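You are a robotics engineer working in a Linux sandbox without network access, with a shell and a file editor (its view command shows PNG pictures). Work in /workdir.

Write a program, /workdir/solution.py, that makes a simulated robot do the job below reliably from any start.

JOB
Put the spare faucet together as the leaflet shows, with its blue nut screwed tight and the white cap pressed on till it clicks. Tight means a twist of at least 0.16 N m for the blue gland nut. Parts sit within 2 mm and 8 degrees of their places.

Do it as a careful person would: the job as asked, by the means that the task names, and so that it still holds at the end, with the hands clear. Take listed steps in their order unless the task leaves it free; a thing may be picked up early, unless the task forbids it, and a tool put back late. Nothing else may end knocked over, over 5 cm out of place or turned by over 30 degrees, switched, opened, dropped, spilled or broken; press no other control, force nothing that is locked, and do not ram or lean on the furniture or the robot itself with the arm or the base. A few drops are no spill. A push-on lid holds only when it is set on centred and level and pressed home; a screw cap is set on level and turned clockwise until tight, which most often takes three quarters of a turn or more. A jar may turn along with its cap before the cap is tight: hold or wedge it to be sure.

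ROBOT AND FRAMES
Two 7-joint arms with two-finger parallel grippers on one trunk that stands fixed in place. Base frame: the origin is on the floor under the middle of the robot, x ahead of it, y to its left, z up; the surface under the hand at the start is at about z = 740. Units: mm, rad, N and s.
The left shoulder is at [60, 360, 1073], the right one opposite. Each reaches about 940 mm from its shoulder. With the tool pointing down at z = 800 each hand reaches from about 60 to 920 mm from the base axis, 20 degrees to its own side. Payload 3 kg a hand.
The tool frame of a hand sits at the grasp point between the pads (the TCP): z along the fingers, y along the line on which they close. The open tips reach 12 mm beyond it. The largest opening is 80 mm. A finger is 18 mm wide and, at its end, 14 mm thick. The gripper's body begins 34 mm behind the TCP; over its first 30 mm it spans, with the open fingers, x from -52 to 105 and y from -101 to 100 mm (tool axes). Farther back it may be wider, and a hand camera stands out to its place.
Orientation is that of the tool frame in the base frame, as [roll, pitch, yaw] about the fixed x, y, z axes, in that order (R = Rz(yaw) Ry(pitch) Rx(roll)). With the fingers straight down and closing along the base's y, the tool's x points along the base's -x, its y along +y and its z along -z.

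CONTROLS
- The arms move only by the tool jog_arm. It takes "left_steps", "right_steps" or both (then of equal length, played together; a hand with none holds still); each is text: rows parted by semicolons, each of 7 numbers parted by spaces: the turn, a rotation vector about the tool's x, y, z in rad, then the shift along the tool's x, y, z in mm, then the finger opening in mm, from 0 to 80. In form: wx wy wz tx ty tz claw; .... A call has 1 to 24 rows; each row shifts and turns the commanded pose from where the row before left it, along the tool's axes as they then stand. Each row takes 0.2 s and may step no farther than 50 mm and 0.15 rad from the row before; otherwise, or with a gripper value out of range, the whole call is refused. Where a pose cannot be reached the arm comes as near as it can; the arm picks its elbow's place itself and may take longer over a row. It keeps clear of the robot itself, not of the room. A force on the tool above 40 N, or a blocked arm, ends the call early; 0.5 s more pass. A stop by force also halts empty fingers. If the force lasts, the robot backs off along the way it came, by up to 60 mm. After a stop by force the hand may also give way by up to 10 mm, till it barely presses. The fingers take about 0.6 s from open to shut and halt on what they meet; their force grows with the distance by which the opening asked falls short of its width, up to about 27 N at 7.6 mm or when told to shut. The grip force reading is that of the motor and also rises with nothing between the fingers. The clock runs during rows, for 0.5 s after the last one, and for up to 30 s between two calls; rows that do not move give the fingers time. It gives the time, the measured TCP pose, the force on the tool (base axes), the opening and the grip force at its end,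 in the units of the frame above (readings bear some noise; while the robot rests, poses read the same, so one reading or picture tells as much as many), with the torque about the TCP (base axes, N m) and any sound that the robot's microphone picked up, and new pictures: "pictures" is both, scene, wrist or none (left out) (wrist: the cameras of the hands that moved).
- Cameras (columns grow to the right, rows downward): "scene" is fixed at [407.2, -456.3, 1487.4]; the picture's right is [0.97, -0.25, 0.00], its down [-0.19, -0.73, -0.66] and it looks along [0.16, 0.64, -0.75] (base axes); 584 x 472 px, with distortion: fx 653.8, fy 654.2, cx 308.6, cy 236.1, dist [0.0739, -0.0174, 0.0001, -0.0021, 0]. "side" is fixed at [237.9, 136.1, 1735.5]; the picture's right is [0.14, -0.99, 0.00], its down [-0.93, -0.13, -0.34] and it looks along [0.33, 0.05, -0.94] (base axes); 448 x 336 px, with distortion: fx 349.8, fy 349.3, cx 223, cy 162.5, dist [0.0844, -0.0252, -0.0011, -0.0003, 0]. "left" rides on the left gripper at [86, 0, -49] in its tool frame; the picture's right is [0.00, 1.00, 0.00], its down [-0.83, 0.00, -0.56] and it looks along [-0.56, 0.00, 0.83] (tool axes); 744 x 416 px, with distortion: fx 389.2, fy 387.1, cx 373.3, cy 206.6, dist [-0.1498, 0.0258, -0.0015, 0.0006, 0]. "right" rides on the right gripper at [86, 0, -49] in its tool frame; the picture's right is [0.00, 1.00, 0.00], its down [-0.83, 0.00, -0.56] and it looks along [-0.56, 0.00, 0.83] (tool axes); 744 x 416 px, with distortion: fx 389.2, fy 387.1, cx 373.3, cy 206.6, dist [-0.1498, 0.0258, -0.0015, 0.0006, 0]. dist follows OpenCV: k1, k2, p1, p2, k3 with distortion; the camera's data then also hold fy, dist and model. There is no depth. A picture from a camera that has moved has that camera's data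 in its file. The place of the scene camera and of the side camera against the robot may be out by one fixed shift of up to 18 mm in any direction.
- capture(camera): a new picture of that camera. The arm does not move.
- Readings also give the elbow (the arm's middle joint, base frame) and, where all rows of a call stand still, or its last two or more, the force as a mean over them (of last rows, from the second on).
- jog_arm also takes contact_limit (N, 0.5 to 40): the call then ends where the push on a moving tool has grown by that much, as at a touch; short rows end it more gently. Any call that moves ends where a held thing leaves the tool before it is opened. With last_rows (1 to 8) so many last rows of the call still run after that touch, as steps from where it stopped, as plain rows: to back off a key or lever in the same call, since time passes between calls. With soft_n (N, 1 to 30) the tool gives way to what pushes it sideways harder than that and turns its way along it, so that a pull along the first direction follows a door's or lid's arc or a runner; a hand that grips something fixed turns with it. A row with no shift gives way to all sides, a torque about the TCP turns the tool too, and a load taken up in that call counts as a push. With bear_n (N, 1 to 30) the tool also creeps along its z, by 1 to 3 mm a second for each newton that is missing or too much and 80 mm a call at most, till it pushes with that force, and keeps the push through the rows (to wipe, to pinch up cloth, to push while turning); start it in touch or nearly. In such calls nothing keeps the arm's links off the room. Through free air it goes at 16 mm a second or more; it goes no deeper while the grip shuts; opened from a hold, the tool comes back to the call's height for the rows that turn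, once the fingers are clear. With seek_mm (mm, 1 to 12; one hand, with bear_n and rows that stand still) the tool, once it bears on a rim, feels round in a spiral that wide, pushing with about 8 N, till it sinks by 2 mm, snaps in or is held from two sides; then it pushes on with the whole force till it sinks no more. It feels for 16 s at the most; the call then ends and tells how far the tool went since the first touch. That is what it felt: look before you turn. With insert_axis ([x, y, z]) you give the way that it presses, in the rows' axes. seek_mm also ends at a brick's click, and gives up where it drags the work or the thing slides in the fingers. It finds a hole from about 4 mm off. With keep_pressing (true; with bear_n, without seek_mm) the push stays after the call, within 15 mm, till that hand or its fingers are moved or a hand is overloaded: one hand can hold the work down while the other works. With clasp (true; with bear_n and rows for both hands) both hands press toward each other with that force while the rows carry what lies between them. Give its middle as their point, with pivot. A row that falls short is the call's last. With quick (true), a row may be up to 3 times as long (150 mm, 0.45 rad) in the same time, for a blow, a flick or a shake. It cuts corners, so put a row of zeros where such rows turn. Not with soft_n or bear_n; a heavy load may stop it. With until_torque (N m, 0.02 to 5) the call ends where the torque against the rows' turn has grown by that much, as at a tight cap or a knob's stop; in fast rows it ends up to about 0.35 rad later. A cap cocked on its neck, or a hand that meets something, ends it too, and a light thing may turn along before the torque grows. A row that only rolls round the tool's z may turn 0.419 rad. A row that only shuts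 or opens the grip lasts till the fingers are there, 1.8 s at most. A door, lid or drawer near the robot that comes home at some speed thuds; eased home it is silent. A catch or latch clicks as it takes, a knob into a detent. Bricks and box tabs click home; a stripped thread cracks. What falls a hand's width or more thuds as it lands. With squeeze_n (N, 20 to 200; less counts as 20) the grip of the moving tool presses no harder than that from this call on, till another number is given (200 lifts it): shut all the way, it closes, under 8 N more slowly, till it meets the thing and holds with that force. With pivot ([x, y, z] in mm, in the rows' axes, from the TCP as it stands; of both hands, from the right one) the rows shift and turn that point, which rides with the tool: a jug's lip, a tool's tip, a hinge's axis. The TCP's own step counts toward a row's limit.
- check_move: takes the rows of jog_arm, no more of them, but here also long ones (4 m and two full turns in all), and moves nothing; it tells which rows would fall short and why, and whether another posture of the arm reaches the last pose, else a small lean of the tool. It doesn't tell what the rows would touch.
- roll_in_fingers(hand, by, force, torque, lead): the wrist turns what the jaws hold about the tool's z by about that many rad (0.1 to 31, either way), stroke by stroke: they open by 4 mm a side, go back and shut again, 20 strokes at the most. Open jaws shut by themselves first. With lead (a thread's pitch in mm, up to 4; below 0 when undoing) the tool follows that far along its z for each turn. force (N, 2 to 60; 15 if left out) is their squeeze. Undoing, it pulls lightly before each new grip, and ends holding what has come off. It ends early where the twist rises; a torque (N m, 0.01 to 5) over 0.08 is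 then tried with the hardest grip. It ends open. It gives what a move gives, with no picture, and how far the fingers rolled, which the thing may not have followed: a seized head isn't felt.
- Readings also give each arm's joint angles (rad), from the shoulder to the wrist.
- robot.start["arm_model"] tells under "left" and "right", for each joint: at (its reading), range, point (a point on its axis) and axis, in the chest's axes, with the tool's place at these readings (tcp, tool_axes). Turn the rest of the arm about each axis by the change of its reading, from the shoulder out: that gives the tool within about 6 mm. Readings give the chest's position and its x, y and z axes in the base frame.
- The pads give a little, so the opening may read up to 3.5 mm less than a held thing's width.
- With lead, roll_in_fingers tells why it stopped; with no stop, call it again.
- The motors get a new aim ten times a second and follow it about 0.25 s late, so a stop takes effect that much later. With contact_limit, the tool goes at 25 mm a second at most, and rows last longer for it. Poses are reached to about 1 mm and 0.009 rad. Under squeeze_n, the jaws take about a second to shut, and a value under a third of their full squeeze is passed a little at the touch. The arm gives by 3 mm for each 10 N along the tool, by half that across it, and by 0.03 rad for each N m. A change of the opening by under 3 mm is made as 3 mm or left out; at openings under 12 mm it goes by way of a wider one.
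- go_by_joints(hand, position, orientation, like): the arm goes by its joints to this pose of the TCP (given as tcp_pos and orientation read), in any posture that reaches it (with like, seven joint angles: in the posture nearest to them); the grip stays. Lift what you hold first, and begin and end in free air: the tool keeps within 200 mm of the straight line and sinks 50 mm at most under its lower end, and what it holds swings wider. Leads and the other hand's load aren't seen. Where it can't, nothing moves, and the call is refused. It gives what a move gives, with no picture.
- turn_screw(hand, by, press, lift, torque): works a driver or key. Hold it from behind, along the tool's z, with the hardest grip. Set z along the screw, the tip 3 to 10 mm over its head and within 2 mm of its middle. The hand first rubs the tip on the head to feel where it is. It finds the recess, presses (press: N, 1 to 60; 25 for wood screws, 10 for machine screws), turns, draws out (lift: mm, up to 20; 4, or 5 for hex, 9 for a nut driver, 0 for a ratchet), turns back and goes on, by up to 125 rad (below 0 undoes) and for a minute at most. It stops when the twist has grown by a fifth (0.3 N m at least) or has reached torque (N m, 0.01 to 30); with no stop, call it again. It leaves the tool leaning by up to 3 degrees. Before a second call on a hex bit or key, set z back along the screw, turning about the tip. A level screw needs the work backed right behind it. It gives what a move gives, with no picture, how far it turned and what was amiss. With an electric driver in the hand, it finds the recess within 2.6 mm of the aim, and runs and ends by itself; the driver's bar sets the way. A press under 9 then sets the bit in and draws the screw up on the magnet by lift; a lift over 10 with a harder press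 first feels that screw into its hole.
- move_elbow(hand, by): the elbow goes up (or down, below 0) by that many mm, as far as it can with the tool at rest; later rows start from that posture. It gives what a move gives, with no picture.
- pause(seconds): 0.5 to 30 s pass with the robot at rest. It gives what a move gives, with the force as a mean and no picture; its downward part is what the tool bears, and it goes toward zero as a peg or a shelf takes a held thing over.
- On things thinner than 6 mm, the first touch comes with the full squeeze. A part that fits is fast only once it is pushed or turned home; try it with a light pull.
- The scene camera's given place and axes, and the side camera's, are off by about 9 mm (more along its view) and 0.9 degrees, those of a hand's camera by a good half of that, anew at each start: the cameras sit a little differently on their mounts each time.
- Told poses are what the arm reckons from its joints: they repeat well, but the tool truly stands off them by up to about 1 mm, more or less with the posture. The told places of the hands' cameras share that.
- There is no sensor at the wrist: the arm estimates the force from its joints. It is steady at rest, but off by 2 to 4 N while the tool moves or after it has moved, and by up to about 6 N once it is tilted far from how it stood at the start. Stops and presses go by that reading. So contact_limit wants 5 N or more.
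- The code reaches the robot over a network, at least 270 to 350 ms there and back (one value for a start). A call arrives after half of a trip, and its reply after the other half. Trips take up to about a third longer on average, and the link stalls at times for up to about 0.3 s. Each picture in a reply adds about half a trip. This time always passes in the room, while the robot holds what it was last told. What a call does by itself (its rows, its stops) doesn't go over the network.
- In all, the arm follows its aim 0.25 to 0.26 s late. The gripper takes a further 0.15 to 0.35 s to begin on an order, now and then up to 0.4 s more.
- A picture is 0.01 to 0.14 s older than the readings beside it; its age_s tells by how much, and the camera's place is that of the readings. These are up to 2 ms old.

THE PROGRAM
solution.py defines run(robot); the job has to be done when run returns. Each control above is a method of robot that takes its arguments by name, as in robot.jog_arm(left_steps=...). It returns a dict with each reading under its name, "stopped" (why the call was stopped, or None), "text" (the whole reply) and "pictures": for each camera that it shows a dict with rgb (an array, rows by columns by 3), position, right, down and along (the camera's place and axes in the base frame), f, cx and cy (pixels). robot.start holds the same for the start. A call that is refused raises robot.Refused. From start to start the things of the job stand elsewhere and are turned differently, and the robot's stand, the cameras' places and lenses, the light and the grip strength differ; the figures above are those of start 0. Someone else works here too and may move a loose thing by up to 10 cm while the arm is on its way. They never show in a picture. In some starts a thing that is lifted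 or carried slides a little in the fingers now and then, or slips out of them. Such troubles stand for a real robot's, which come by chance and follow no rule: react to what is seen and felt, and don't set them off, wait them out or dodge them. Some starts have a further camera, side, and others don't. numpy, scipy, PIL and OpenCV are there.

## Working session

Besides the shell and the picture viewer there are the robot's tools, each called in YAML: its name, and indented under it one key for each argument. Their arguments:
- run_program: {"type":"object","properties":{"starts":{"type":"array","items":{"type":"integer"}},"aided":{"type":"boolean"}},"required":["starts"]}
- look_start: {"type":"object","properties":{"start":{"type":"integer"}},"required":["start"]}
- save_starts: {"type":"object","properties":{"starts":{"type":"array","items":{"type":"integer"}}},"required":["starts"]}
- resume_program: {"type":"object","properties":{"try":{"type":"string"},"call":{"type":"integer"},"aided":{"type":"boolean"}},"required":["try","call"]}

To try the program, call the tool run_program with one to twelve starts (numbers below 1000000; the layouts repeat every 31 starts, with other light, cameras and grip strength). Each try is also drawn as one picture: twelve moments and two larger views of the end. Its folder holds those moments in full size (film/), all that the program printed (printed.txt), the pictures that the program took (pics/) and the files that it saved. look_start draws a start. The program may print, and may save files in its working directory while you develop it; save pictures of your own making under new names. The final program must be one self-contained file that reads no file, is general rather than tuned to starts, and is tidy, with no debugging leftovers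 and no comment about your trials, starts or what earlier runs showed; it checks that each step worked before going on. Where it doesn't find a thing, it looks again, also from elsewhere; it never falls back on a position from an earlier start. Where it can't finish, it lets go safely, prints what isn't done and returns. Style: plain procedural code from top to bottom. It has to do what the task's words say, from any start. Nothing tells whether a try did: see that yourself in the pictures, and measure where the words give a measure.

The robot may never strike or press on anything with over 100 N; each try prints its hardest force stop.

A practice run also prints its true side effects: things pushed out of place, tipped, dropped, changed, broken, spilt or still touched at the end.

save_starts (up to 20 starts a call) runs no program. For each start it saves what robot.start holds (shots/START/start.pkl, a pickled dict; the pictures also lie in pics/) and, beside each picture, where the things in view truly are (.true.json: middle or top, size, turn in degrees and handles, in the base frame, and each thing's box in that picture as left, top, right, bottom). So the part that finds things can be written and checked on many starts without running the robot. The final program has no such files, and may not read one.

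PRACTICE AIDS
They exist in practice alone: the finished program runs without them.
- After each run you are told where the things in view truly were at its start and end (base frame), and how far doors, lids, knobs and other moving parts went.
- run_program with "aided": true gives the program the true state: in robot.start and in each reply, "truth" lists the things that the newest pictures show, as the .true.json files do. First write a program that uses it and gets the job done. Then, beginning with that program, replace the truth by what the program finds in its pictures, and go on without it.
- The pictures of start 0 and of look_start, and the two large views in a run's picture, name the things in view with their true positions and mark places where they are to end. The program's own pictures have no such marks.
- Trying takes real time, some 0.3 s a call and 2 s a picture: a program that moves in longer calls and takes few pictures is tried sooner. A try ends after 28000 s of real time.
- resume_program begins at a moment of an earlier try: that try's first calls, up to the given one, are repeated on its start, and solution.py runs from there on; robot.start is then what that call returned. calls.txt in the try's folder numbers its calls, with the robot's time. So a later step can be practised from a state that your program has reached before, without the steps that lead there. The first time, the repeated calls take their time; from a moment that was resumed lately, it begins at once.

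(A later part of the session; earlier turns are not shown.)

View /workdir/dev/m.png

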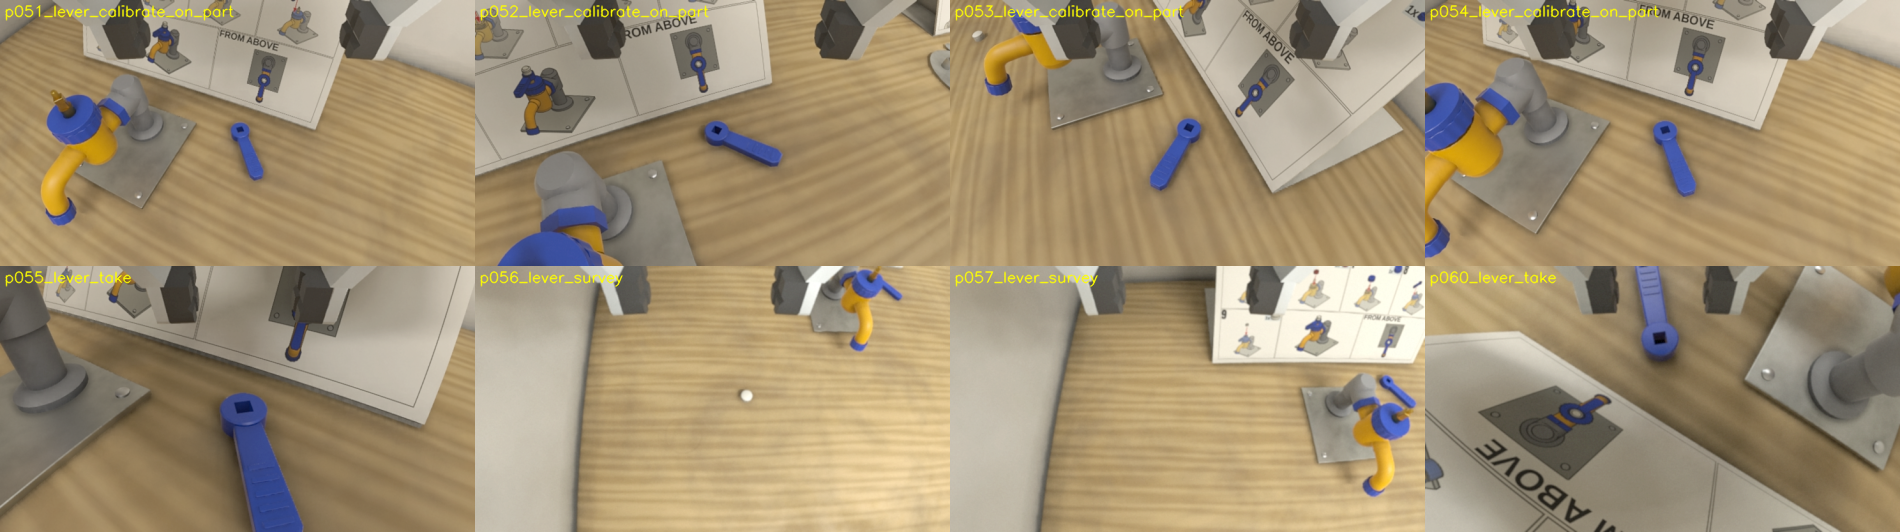

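View /workdir/runs/020_start125/film.png

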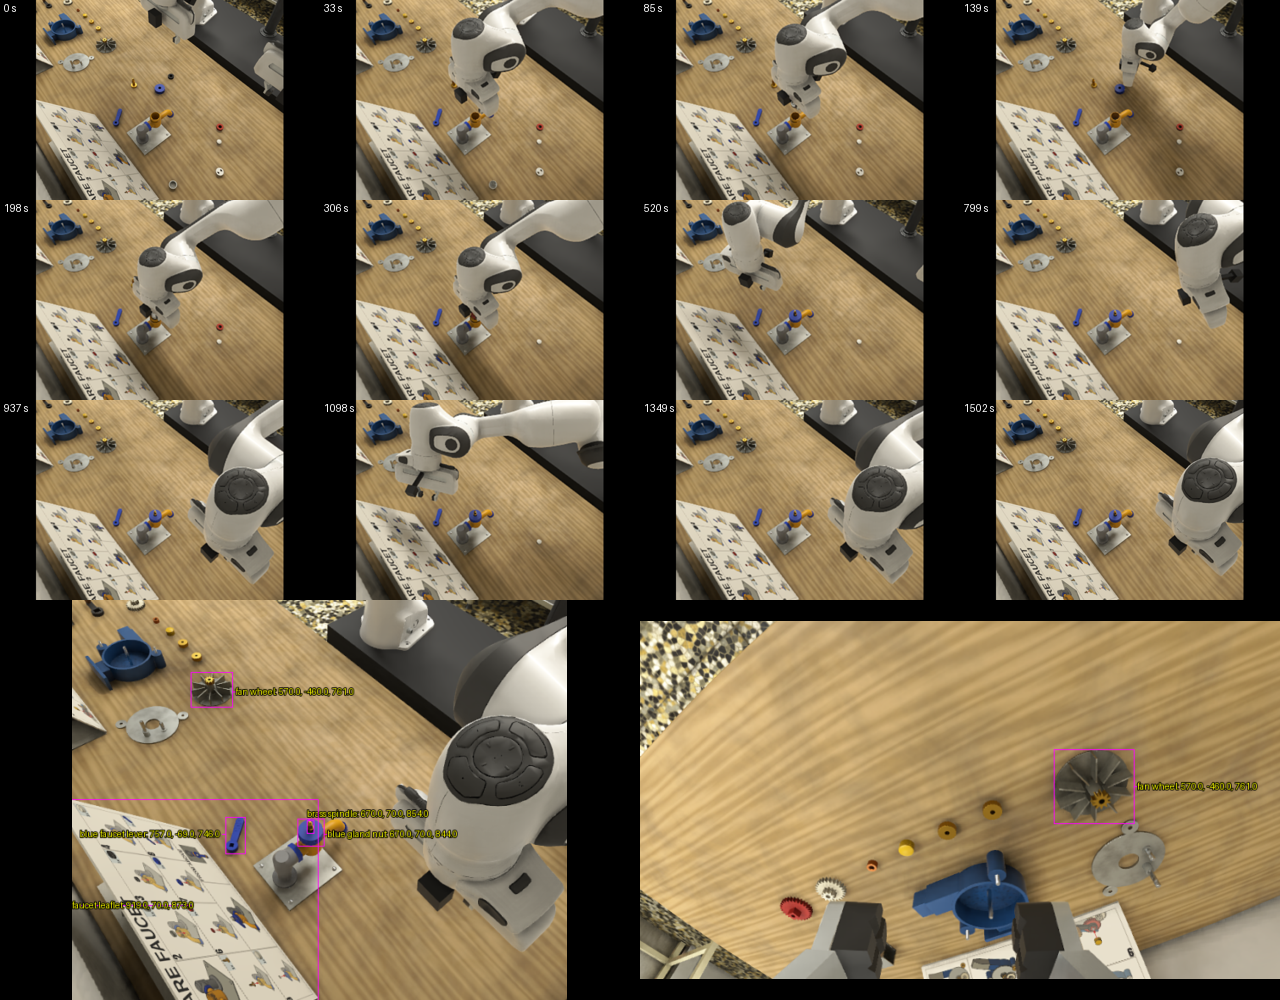

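```bash
cd /workdir; ls; ls dev dev/src runs; wc -l dev/src/*.py; cat dev/build.sh; cat dev/src/a_head.py dev/src/b_move.py
```

```text
dev
pics
runs
shots
solution.py
start0
dev:
build.sh
core1.py
core2.py
fit1.py
geo.py
lg.py
lib0.py
m.png
m1.png
m2.png
mont.py
prog.py
show.py
src
summ.py
t_detect.py
t_map.py
t_masks.py
wrap.py

dev/src:
a_head.py
b_move.py
c_see.py
d_plan.py
e_steps.py

runs:
003_start14
004_start2
005_start2
006_start2
007_start100
007_start101
007_start102
007_start103
007_start104
007_start105
007_start106
007_start107
007_start108
007_start109
007_start110
007_start111
008_start112
008_start116
008_start117
008_start118
008_start119
008_start93
009_start109
009_start117
009_start119
009_start2
010_start20
011_start20
012_start20
013_start20
014_start20
015_start20
016_start20
017_start20
018_start20
019_start124
020_start124
020_start125
020_start126
020_start127
   47 dev/src/a_head.py
  126 dev/src/b_move.py
  393 dev/src/c_see.py
  190 dev/src/d_plan.py
  179 dev/src/e_steps.py
  935 total
#!/bin/bash
cd /workdir; cat dev/src/[a-z]_*.py > dev/prog.py
if [ "$1" = final ]; then cp dev/prog.py solution.py; else cat dev/prog.py dev/wrap.py $2 > solution.py; fi
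python -c "import ast;ast.parse(open('solution.py').read())"; wc -l solution.py
"""Put the spare faucet together in the leaflet's order.

The left hand surveys the table, calibrates its camera on the faucet's bore and fits the parts
one by one. A part that it cannot take as it must go in is first moved to a free spot.
Lengths are in mm and angles in degrees, in the base frame unless said otherwise.
"""
import cv2
import numpy as np
from scipy import ndimage
from scipy.optimize import least_squares
from scipy.spatial.transform import Rotation

TABLE = 740.0
RIM = TABLE + 105.0          # top of the faucet's bore
CARRY = RIM + 90.0           # height of the TCP on the way
TIP = 12.25                  # the fingertips reach this far beyond the TCP
WRIST = 207.0                # from the TCP back to the point that limits the reach
REACH = 795.0
SHOULDER = {'left': np.array([60.0, 360.0]), 'right': np.array([60.0, -360.0])}
PARK = {'left': (400, 390, 1050), 'right': (360, -540, 1060)}
CAMERA = np.array([86.0, 0.0, -49.0])     # in the tool frame
SIGHT = np.array([-0.563, 0.0, 0.827])
CELL, MAP_CORNER, MAP_SIZE = 5.0, np.array([330.0, -480.0]), (160, 240)

# In the leaflet's order. drums: (radius, from, to) over the part's foot; tone: log brightness,
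# red and blue against the wood; tips: height of the fingertips over the foot in the grip;
# width: the opening then; seat: height of the foot against the rim when fitted.
PARTS = {
    'strainer': dict(colour='grey', tone=(0.0, -0.17, 0.3), drums=[(14, 0, 12)], tips=6, width=26.5, seat=-51),
    'seat ring': dict(colour='grey', tone=(-0.9, -0.16, 0.33), drums=[(14, 0, 11)], tips=5.5, width=26.5, seat=-39),
    'disc': dict(colour='grey', tone=(0.55, -0.17, 0.31), drums=[(14, 0, 11)], tips=5.5, width=26.5, seat=-28),
    'spindle': dict(colour='brass', tone=(-0.6, 0.26, -1.1), tips=21, width=11, seat=-17,
                    drums=[(14, 0, 8), (6, 8, 33), (4.6, 33, 45), (2.8, 45, 53)]),
    'packing ring': dict(colour='red', tone=(-1.0, 0.8, 0.1), drums=[(14, 0, 11)], tips=5.5, width=26.5, seat=-9),
    'nut': dict(colour='blue', tone=(-0.65, -0.55, 1.27), drums=[(22.5, 0, 17)], tips=6, width=43.7, seat=-10),
    'lever': dict(colour='blue', tone=(-0.65, -0.55, 1.27), drums=[(11.5, 0, 12)], tips=2.5, width=22, seat=16),
    'cap': dict(colour='grey', tone=(0.55, -0.17, 0.31), drums=[(9, 0, 12)], tips=4, width=17, seat=29),
}
HANDLE = (68.5, 7.5, 9.0)    # the lever's handle: length from the hub's middle, half width, height

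world = {}


class Trouble(Exception):
    """A step did not go as it should."""


# ---------------------------------------------------------------- moving

def spin(yaw):
    return Rotation.from_euler('z', yaw, degrees=True).as_matrix()


def frame(yaw, lean):
    """Tool axes with the fingers down; a positive lean points them away from the camera."""
    return spin(yaw) @ Rotation.from_euler('y', -lean, degrees=True).as_matrix() @ np.diag([-1.0, 1.0, -1.0])


def wrap(angle, period=360.0):
    return (angle + period / 2) % period - period / 2


def bearing(hand, p):
    x, y = np.asarray(p)[:2] - SHOULDER[hand]
    return np.degrees(np.arctan2(y, x))


def in_reach(hand, p, yaw, lean):
    """Whether the arm gets there without stretching fully or winding its last joint to the end."""
    wrist = np.asarray(p) - WRIST * frame(yaw, lean)[:, 2]
    limit = REACH - 0.25 * max(0.0, wrist[2] - 1130)
    return 290 < np.linalg.norm(wrist[:2] - SHOULDER[hand]) <= limit and abs(yaw - bearing(hand, wrist)) <= 135


def measured(hand):
    reply = world['reply']
    axes = Rotation.from_euler('xyz', reply[hand + '_orientation']).as_matrix()
    return np.array(reply[hand + '_tcp_pos'], float), axes


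def adopt_pose(hand):
    """Take the measured pose for the commanded one; the last joint tells how the wrist is wound."""
    p, axes = measured(hand)
    wound = bearing(hand, p) + np.degrees(world['reply'][hand + '_joint angles'][6])
    yaw = wound + wrap(np.degrees(np.arctan2(-axes[0, 1], axes[1, 1])) - wound)
    world[hand].update(p=p, axes=axes, yaw=yaw, lean=np.degrees(np.arcsin(-axes[2, 0])))


def jog(hand, rows, **options):
    """Play the rows and return why they were stopped, or None."""
    for first in range(0, len(rows), 24):
        text = '; '.join(' '.join(f'{v:.5f}' for v in [*row, world[hand]['opening']]) for row in rows[first:first + 24])
        world['reply'] = world['robot'].jog_arm(**{hand + '_steps': text}, **options)
        if world['reply']['stopped']:
            return world['reply']['stopped']
    return None


def move(hand, p, yaw=None, lean=None, touch=None, step=45.0):
    """Move straight. With touch (N) the move ends at a contact, and the result says if it did."""
    arm = world[hand]
    start = np.array([*arm['p'], arm['yaw'], arm['lean']])
    goal = np.array([*p, arm['yaw'] if yaw is None else yaw, arm['lean'] if lean is None else lean], float)
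    way = goal - start
    count = max(np.linalg.norm(way[:3]) / step, np.linalg.norm(way[3:]) / 7.0, 0.5)
    count = int(np.ceil(count if touch else 1.5 * count))
    rows, here, axes = [], arm['p'], arm['axes']
    for t in np.arange(1, count + 1) / count:
        pose = start + way * (t if touch else t * t * (3 - 2 * t))
        turned = frame(*pose[3:])
        rows.append([*Rotation.from_matrix(axes.T @ turned).as_rotvec(), *(axes.T @ (pose[:3] - here))])
        here, axes = pose[:3], turned
    stopped = jog(hand, rows, **({'contact_limit': touch} if touch else {}))
    if not stopped:
        arm.update(p=goal[:3], axes=axes, yaw=goal[3], lean=goal[4])
        if not touch and np.linalg.norm(measured(hand)[0] - goal[:3]) > 30:
            adopt_pose(hand)
            raise Trouble('the arm fell short of its aim')
        return False
    if touch and 'as much as was asked' in stopped:
        along = np.clip((measured(hand)[0] - start[:3]) @ way[:3] / (way[:3] @ way[:3]), 0, 1)
        arm['p'] = start[:3] + along * way[:3]
        return True
    adopt_pose(hand)
    raise Trouble(stopped)


def move_exactly(hand, p, yaw=None, lean=None):
    """Move in free air and take out what error is left."""
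    move(hand, p, yaw, lean)
    for _ in range(3):
        here, axes = measured(hand)
        twisted = Rotation.from_matrix(axes.T @ world[hand]['axes']).magnitude() > 0.012
        if np.linalg.norm((here - p) * (1, 1, 0.6)) < 0.5 and not twisted:
            break
        world[hand].update(p=here, axes=axes if twisted else world[hand]['axes'])
        move(hand, p)


def set_fingers(hand, opening):
    world[hand]['opening'] = float(np.clip(opening, 0, 80))
    jog(hand, [[0] * 6] * 2)
    return world['reply'][hand + '_opening']


def rise(hand):
    x, y, z = world[hand]['p']
    if z < CARRY - 1:
        move(hand, (x, y, CARRY))


def travel(hand, p, yaw, lean):
    """Go up, across and down, turning on the robot's side of the table if the way is tight."""
    rise(hand)
    arm = world[hand]
    start = np.array([*arm['p'], arm['yaw'], arm['lean']])
    goal = np.array([p[0], p[1], max(p[2], CARRY), yaw, lean])
    if 'fixed' in world:
        poses = start + np.linspace(0, 1, 15)[:, None] * (goal - start)
        room = [clearance(world['fixed'], pose[:3], *pose[3:], arm['opening']) for pose in poses]
        if min(room) < min(room[0], room[-1], 25) - 3:
            middle = (*(world['bore'][:2] + (-170, 0)), CARRY + 20)
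            move(hand, middle)
            move(hand, middle, yaw, lean)
    move(hand, goal[:3], yaw, lean)
    move_exactly(hand, np.array(p, float))


def park(hand):
    if np.linalg.norm(world[hand]['p'] - PARK[hand]) > 10:
        travel(hand, PARK[hand], bearing(hand, PARK[hand]), 0)
```

```bash
cd /workdir; cat dev/src/c_see.py
```

```text
# ---------------------------------------------------------------- pictures

def shoot(hand):
    """A picture of the hand's camera, with its tones: log brightness, red and blue against the wood."""
    shot = world['robot'].capture(camera=hand)['pictures'][hand]
    u, _, vt = np.linalg.svd(np.column_stack([shot['right'], shot['down'], shot['along']]))
    soft = cv2.GaussianBlur(shot['rgb'].astype(np.float32), (0, 0), 0.7)
    red, green, blue = np.moveaxis(np.log(soft + 6), -1, 0)
    tones = np.dstack([green, red - green, blue - green])
    if 'wood' not in world[hand]:
        warmth = tones[..., 1] - tones[..., 2]
        world[hand]['wood'] = np.median(tones[(warmth > 0.3) & (warmth < 1.0)], axis=0)
    told = np.array(shot['position'], float), u @ vt
    cam = dict(told=told, soft=soft, tones=tones - world[hand]['wood'], dist=np.array(shot['dist'], float),
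               matrix=np.array([[shot['f'], 0, shot['cx']], [0, shot['fy'], shot['cy']], [0, 0, 1]]))
    return mounted(cam, world[hand]['mount'])


def mounted(cam, mount):
    """The camera with its told place corrected by a shift and a turn on its mount."""
    position, axes = cam['told']
    return dict(cam, position=position + axes @ mount[:3], axes=axes @ Rotation.from_rotvec(mount[3:6]).as_matrix())


def project(cam, points):
    q = (np.asarray(points, float) - cam['position']) @ cam['axes']
    x, y = np.moveaxis(q[..., :2] / np.maximum(q[..., 2:], 1e-3), -1, 0)
    k1, k2, p1, p2, k3 = cam['dist']
    r2 = np.minimum(x * x + y * y, 4.0)
    k = 1 + r2 * (k1 + r2 * (k2 + r2 * k3))
    bent = np.stack([x * k + 2 * p1 * x * y + p2 * (r2 + 2 * x * x), y * k + p1 * (r2 + 2 * y * y) + 2 * p2 * x * y], -1)
    return bent * cam['matrix'].diagonal()[:2] + cam['matrix'][:2, 2]


def on_level(cam, pixels, z):
    """Where the rays of these pixels meet the height z."""
    flat = cv2.undistortPointsIter(np.asarray(pixels, float).reshape(-1, 1, 2), cam['matrix'], cam['dist'],
                                   None, None, (3, 30, 1e-8)).reshape(-1, 2)
    rays = np.c_[flat, np.ones(len(flat))] @ cam['axes'].T
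    return cam['position'] + rays * ((z - cam['position'][2]) / rays[:, 2:])


def sample(image, pixels):
    pixels = np.clip(pixels, -1e4, 1e4).astype(np.float32)
    return cv2.remap(image.astype(np.float32, copy=False), pixels[..., 0], pixels[..., 1], cv2.INTER_LINEAR)


def level_grid(corner, size, cell, z):
    x, y = np.meshgrid(*(corner[k] + cell * np.arange(size[k]) for k in (0, 1)), indexing='ij')
    return np.stack([x, y, np.full(x.shape, float(z))], -1)


def colour_masks(tones):
    red, blue = tones[..., 1], tones[..., 2]
    return {'grey': (blue - red > 0.25) & (blue - red <= 1.0), 'blue': blue - red > 1.0,
            'red': (red > 0.35) & (blue > -0.3), 'brass': (blue < -0.33) & (red > 0.03)}


def not_wood(tones):
    return np.any(list(colour_masks(tones).values()), axis=0)


def view_pose(target, distance, yaw, lean):
    """The pose from which the hand's camera has the target in the middle of its picture."""
    return np.asarray(target, float) - frame(yaw, lean) @ (CAMERA + distance * SIGHT), yaw, lean


def arc(radius, z, middle, half, count=40):
    """Points of a level circle about the origin, and their outward directions."""
    angles = np.radians(middle + np.linspace(-half, half, count))
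    out = np.c_[np.cos(angles), np.sin(angles), np.zeros(count)]
    return radius * out + (0, 0, z), out


def heading(cam, p):
    x, y = (p - cam['position'])[:2]
    return np.degrees(np.arctan2(y, x))


def find_edges(cam, points, out, image, mix, span):
    """Search across a model's edge for the steepest rise of the mixed channels.

    Returns the pixels found, the directions of the search and a weight for each.
    """
    pixels = project(cam, points)
    along = project(cam, points + 0.1 * np.cross((0, 0, 1), out)) - pixels
    along /= np.linalg.norm(along, axis=1, keepdims=True)
    across = along[:, ::-1] * (1, -1)
    across *= np.sign(np.sum(across * (project(cam, points + 0.1 * out) - pixels), axis=1, keepdims=True))
    steps = np.arange(-span - 2, span + 2.01, 0.5)
    line = pixels[:, None] + across[:, None] * steps[:, None]
    profile = sum(sample(image, line + k * along[:, None]) for k in (-1, 0, 1)) / 3
    profile = np.sum(profile * np.reshape(mix, (-1, 1, 3)), axis=2)
    slope = (profile[:, 3:] - profile[:, :-3]) / 1.5
    best, row = 1 + np.argmax(slope[:, 1:-1], axis=1), np.arange(len(points))
    before, peak, after = (slope[row, best + k] for k in (-1, 0, 1))
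    offset = steps[best] + 0.75 + np.clip(0.25 * (before - after) / np.minimum(before - 2 * peak + after, -1e-6), -0.5, 0.5)
    inside = np.all((pixels > span + 3) & (pixels < np.array(image.shape[1::-1]) - span - 4), axis=1)
    good = inside & (peak >= np.maximum(before, after)) & (peak > 0.025)
    return pixels + across * offset[:, None], across, np.where(good, np.minimum(peak / 0.1, 1), 0)


def misfit(cam, points, edges):
    pixels, across, weight = edges
    return weight * np.sum((project(cam, points) - pixels) * across, axis=1)


def fit_edges(cam, pose, outline, spans):
    """Fit a pose (x, y, z, yaw) at its height to a picture. outline(cam, pose) gives the edges to go by."""
    pose = np.array(pose, float)
    for span in spans:
        points, out, image, mix = outline(cam, pose)
        edges = find_edges(cam, placed(points, pose), out @ spin(pose[3]).T, image, mix, span)
        free = [0, 1, 3] if np.abs(points[:, :2]).max() > 30 else [0, 1]
        change = np.eye(4)[free]
        fit = least_squares(lambda d: np.r_[misfit(cam, placed(points, pose + d @ change), edges), 0.05 * d],
                            np.zeros(len(free)), loss='cauchy', f_scale=0.5)
        pose += fit.x @ change
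    close = np.abs(misfit(cam, placed(points, pose), edges)) < edges[2]
    return dict(pose=pose, cam=cam, points=points, edges=edges, quality=np.mean(close * edges[2]))


def placed(points, pose):
    return points @ spin(pose[3]).T + pose[:3]


def solve_mount(sights):
    """The camera's mount, and the place of the one thing that all these fits show."""
    last = sights[-1]['pose']

    def errors(x):
        pose = np.r_[x[6:], last[2:]]
        seen = [misfit(mounted(s['cam'], x), placed(s['points'], pose), s['edges']) for s in sights]
        return np.concatenate(seen + [x[:3] / 2.7, x[3:6] / 0.0053])

    x = least_squares(errors, np.r_[np.zeros(6), last[:2]], loss='soft_l1', f_scale=0.5,
                      x_scale=[1, 1, 1, 0.01, 0.01, 0.01, 1, 1]).x
    return x[:6], np.r_[x[6:], last[2:]], np.mean(np.abs(errors(x)))


# ---------------------------------------------------------------- the faucet

def ring_kernel(inner, outer):
    radius = np.hypot(*np.mgrid[-22:23, -22:23])
    ring = np.clip(radius - inner + 0.5, 0, 1) * np.clip(outer - radius + 0.5, 0, 1)
    return (ring / ring.sum()).astype(np.float32)


def spot_bore(cam):
    """The likeliest place of an orange ring with a dark inside at the rim's height, and its score."""
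    grid = level_grid((520, -120), (400, 480), 1.0, RIM)
    tones = sample(cam['tones'], project(cam, grid))
    orange = colour_masks(tones)['brass'].astype(np.float32)
    slope = np.array(np.gradient(cv2.GaussianBlur(tones[..., 0], (0, 0), 0.7)))
    slope /= np.hypot(*slope) + 0.04
    out = np.mgrid[-22:23, -22:23] / (np.hypot(*np.mgrid[-22:23, -22:23]) + 1e-6)
    edge = sum(cv2.filter2D(slope[k], -1, (ring_kernel(14.8, 16.6) * out[k]).astype(np.float32)) for k in (0, 1))
    score = edge * cv2.filter2D(orange, -1, ring_kernel(13, 17.5)) ** 2
    best = np.unravel_index(score.argmax(), score.shape)
    return score[best], grid[best]


def rim_outline(cam, pose):
    """The rim's far outer edge, by its colour, and its near inner edge, by its brightness."""
    away = heading(cam, pose[:3])
    (far, far_out), (near, near_out) = arc(17.05, 0, away, 75), arc(15.5, 0, away + 180, 75)
    mix = np.repeat([[-0.01, 0, 0.01], [0.01, 0.007, 0]], 40, axis=0)
    return np.vstack([far, near]), np.vstack([far_out, near_out]), cam['soft'], mix


def slide_outline(cam, pose, outline, span):
    """The pose within span of this one at which the outline lies on the most edges."""
    points, out, image, mix = outline(cam, pose)
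    points, out = placed(points, pose), out @ spin(pose[3]).T
    count = int(4 * span) + 1
    shifts = level_grid((-span, -span), (count, count), 0.5, 0).reshape(-1, 1, 3)
    outer, inner = (sample(image, project(cam, points + shifts + side * out)) for side in (0.6, -0.6))
    score = np.tanh(np.sum((outer - inner) * mix, axis=2) / 0.1).mean(axis=1)
    return pose + np.r_[shifts[score.argmax(), 0], 0]


def calibrate_on_bore():
    """Look at the bore from several sides, which gives both its place and the camera's mount."""
    hand, sights = 'left', []
    bore = np.r_[world['bore'], 0]
    az = bearing(hand, bore)
    for offset, yaw in [((0, 0, 170), 0), ((0, 0, 110), 0), ((-20, -50, 80), 0), ((0, 0, 70), -80), ((0, 0, 70), 80),
                        ((0, 50, 60), 0), ((0, 0, 40), 0)]:
        p = bore[:3] + offset
        while not in_reach(hand, p, yaw, 0):
            p = p - spin(az)[:, 0] * 3
        move(hand, p, yaw, 0)
        cam = shoot(hand)
        sight = fit_edges(cam, slide_outline(cam, bore, rim_outline, 14), rim_outline, (4, 2.5, 2))
        if sight['quality'] > 0.3:
            sights.append(sight)
            world[hand]['mount'], bore, error = solve_mount(sights)
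    if len(sights) < 5 or error > 0.6:
        raise Trouble('the bore was not seen well enough')
    world['bore'] = bore[:3]


def faucet_points():
    """Points on the faucet's top and sides, as high as it gets with the parts fitted so far."""
    points = []
    for x, y, radius, top in [(0, 0, 23, 108), (28, 0, 20, 100), (55, 0, 20, 98), (-30, 0, 13, 88), (-50, 0, 13, 84),
                              (-70, 0, 15, 70)]:
        points += [arc(radius, z, 0, 180, 20)[0] + (x, y, 0) for z in np.linspace(5, top, 12)]
    points.append(level_grid((-15, -55), (14, 12), 10.0, 6).reshape(-1, 3))
    return np.vstack(points) + (*world['bore'][:2], TABLE)


def map_obstacles(cams):
    """Points on all that stands on the table besides the loose parts.

    What hides the wood is taken to rise away from the robot as steeply as the leaflet's stand.
    """
    grid = level_grid(MAP_CORNER, MAP_SIZE, CELL, TABLE)
    bare, hidden = np.zeros((2, *MAP_SIZE), bool)
    for cam in cams:
        pixels = project(cam, grid)
        seen = sample(~fingers_in(cam), pixels) > 0.9
        covered = sample(not_wood(cam['tones']), pixels) > 0.5
        bare |= seen & ~covered
        hidden |= seen & covered
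    x, y = np.moveaxis(grid[..., :2] - world['bore'][:2], -1, 0)
    hidden &= ~bare & ~((x > -110) & (x < 120) & (np.abs(y) < 62))
    for name, part in world['parts'].items():
        for point in part_points(name, part['pose'])[::7]:
            hidden &= np.hypot(*np.moveaxis(grid[..., :2] - point[:2], -1, 0)) > 15
    hidden = ndimage.binary_opening(ndimage.binary_closing(hidden, iterations=2), iterations=2)
    depth = np.zeros(MAP_SIZE)
    for row in range(1, MAP_SIZE[0]):
        depth[row] = (depth[row - 1] + CELL) * hidden[row]
    height = np.where(hidden, np.clip(1.75 * depth, 25, 330), 0)
    height[:, np.sum(hidden, axis=0) * CELL > 400] = 330
    lowest = ndimage.minimum_filter(height, 3)
    points = [grid[(height >= z) & (lowest < z)] + (0, 0, z) for z in np.arange(5, 331, 10)]
    world['fixed'] = np.vstack(points + [faucet_points()])
    world['bare'] = bare


def fingers_in(cam):
    """Where the picture shows the hand's own open fingers."""
    rows, columns = np.mgrid[:cam['tones'].shape[0], :cam['tones'].shape[1]]
    side = np.abs(columns - cam['matrix'][0, 2])
    return (rows > 0.72 * len(rows) + np.maximum(0, side - 250) * 0.5) & (side > 105)


# ---------------------------------------------------------------- the loose parts

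def part_pieces(name):
    """The part as convex pieces, each given by points on its edges."""
    pieces = [np.vstack([arc(radius, z, 0, 180, 37)[0] for z in ends]) for radius, *ends in PARTS[name]['drums']]
    if name == 'lever':
        length, half, height = HANDLE
        pieces.append(np.array([(x, y, z) for x in np.linspace(0, length, 15) for y in (-half, half) for z in (0, height)]))
    return pieces


def part_points(name, pose):
    return placed(np.vstack(part_pieces(name)), pose)


def silhouette(cam, pieces, corner, shape):
    mask = np.zeros(shape, np.uint8)
    for piece in pieces:
        hull = cv2.convexHull((project(cam, piece) - corner).astype(np.float32))
        cv2.fillConvexPoly(mask, np.round(hull * 16).astype(np.int32), 1, shift=4)
    return mask > 0


def match_blob(cam, name, blob, corner):
    """Stand the part where its silhouette covers the blob best; returns their overlap and the pose."""
    pixels = np.argwhere(blob)[:, ::-1] + corner
    middle = pixels.mean(axis=0)
    pieces, yaws = part_pieces(name), [0.0]
    if name == 'strainer':                # its polished side mirrors the wood
        pieces = [pieces[0] * (1, 1, 0.3) + (0, 0, 8.4)]
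    if name == 'lever':
        spread = on_level(cam, pixels[::3], TABLE + 6)[:, :2]
        x, y = np.linalg.eigh(np.cov(spread.T))[1][:, 1]
        yaws = np.degrees(np.arctan2(y, x)) + np.array([0, 180])
    results = []
    for yaw in yaws:
        pose = np.r_[on_level(cam, middle, TABLE + 8)[0, :2], TABLE, yaw]
        for _ in range(4):
            mask = silhouette(cam, [placed(piece, pose) for piece in pieces], corner, blob.shape)
            if not mask.any():
                break
            ends = on_level(cam, [middle, np.argwhere(mask)[:, ::-1].mean(axis=0) + corner], TABLE + 8)
            pose[:2] += (ends[0] - ends[1])[:2]
        results.append((np.sum(mask & blob) / np.sum(mask | blob), pose))
    return max(results, key=lambda result: result[0])


def spot_parts(cam):
    """The best match for each part among the blobs that have wood around them."""
    found, other = {}, not_wood(cam['tones'])
    for colour, mask in colour_masks(cam['tones']).items():
        mask = ndimage.binary_opening(ndimage.binary_fill_holes(ndimage.binary_closing(mask, iterations=2)))
        labels, _ = ndimage.label(mask)
        for label, box in enumerate(ndimage.find_objects(labels), 1):
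            if any(s.start < 4 or s.stop > size - 4 for s, size in zip(box, mask.shape)):
                continue
            box = tuple(slice(max(0, s.start - 40), s.stop + 40) for s in box)
            blob, corner = labels[box] == label, np.array([box[1].start, box[0].start])
            place = on_level(cam, np.argwhere(blob)[:, ::-1].mean(axis=0) + corner, TABLE + 8)[0]
            area = blob.sum() * (((place - cam['position']) @ cam['axes'][:, 2]) / cam['matrix'][0, 0]) ** 2
            around = ndimage.binary_dilation(blob, iterations=7) & ~ndimage.binary_dilation(blob, iterations=3)
            wood = around & ~other[box]
            if not 150 < area < 3500 or wood.sum() < 0.6 * around.sum() or not (300 < place[0] < 1000 and -400 < place[1] < 650):
                continue
            light = cam['tones'][box][..., 0]
            light = np.percentile(light[blob], 75) - np.percentile(light[wood], 75)
            matches = []
            for name, part in PARTS.items():
                if part['colour'] == colour:
                    score, pose = match_blob(cam, name, blob, corner)
                    matches.append((score - (colour == 'grey') * 2 * max(0, abs(light - part['tone'][0]) - 0.25), name, pose))
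            score, name, pose = max(matches, key=lambda match: match[0])
            if score > found.get(name, {'score': 0.5})['score']:
                found[name] = dict(score=score, pose=pose, light=light)
    return found


def top_outline(name):
    """The edges of the part that stand out against the table: the far side of its top, and the handle."""
    def outline(cam, pose):
        radius, _, top = PARTS[name]['drums'][0]
        away = heading(cam, pose[:3]) - pose[3]
        points, out = arc(radius, top - 0.7, away, 75)
        if name == 'spindle':
            keep = np.abs(np.linspace(-75, 75, len(points))) > 32
            points, out = points[keep], out[keep]
        if name == 'lever':
            length, half, height = HANDLE
            near, near_out = arc(radius, 0.5, away + 180, 70)
            points, out = np.vstack([points, near]), np.vstack([out, near_out])
            points, out = points[out[:, 0] < 0.3], out[out[:, 0] < 0.3]
            eye = (cam['position'] - pose[:3]) @ spin(pose[3])
            for side in (-1, 1):
                z = 0.5 if side * eye[1] > half else height - 0.7
                points = np.vstack([points, [(x, side * half, z) for x in np.linspace(22, length - 8, 20)]])
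                out = np.vstack([out, [(0, side, 0)] * 20])
        tone = np.array(PARTS[name]['tone'])
        mix = tone * (0.15, 1, 1)
        return points, out, cam['tones'], -mix / (mix @ tone)
    return outline


def disc_windows(cam, pose):
    """The direction in which the disc's two dark windows lie."""
    points, out = zip(*(arc(radius, 11, 0, 178, 90) for radius in (7, 8, 9)))
    light = sample(cam['tones'], project(cam, np.array(points) + pose[:3]))[..., 0]
    dark = np.clip(np.percentile(light, 75) - light - 0.15, 0, 0.3).sum(axis=0)
    return np.degrees(np.angle(np.sum(dark * (out[0][:, 0] + 1j * out[0][:, 1]) ** 2))) / 2


def measure_part(cam, name, pose):
    """The exact pose of a part that stands close to the camera, near the given pose."""
    outline = top_outline(name)
    sight = fit_edges(cam, slide_outline(cam, pose, outline, 5), outline, (4, 2.5, 2))
    if name == 'disc':
        sight['pose'][3] = disc_windows(cam, sight['pose'])
    return sight


def note_parts(cams):
    """Keep the best sighting of each loose part."""
    best = {}
    for cam in cams:
        for name, part in spot_parts(cam).items():
            if name in world['todo'] and part['score'] > best.get(name, {'score': 0})['score']:
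                best[name] = part
    world['parts'].update(best)
    return best


def survey(shift=(0, 0), turn=0):
    """Pictures of the whole work area from the left hand."""
    park('right')
    cams = []
    for x, y, lean in [(520, 330, -18), (760, 330, -10), (740, 20, -4), (520, -60, -16)]:
        target = (x + shift[0], y + shift[1], TABLE)
        p, yaw, lean = view_pose(target, 400, 0.7 * bearing('left', target) + turn, lean)
        while not in_reach('left', p, yaw, lean):
            p = p - spin(bearing('left', p))[:, 0] * 5
        travel('left', p, yaw, lean)
        cams.append(shoot('left'))
    return cams
```

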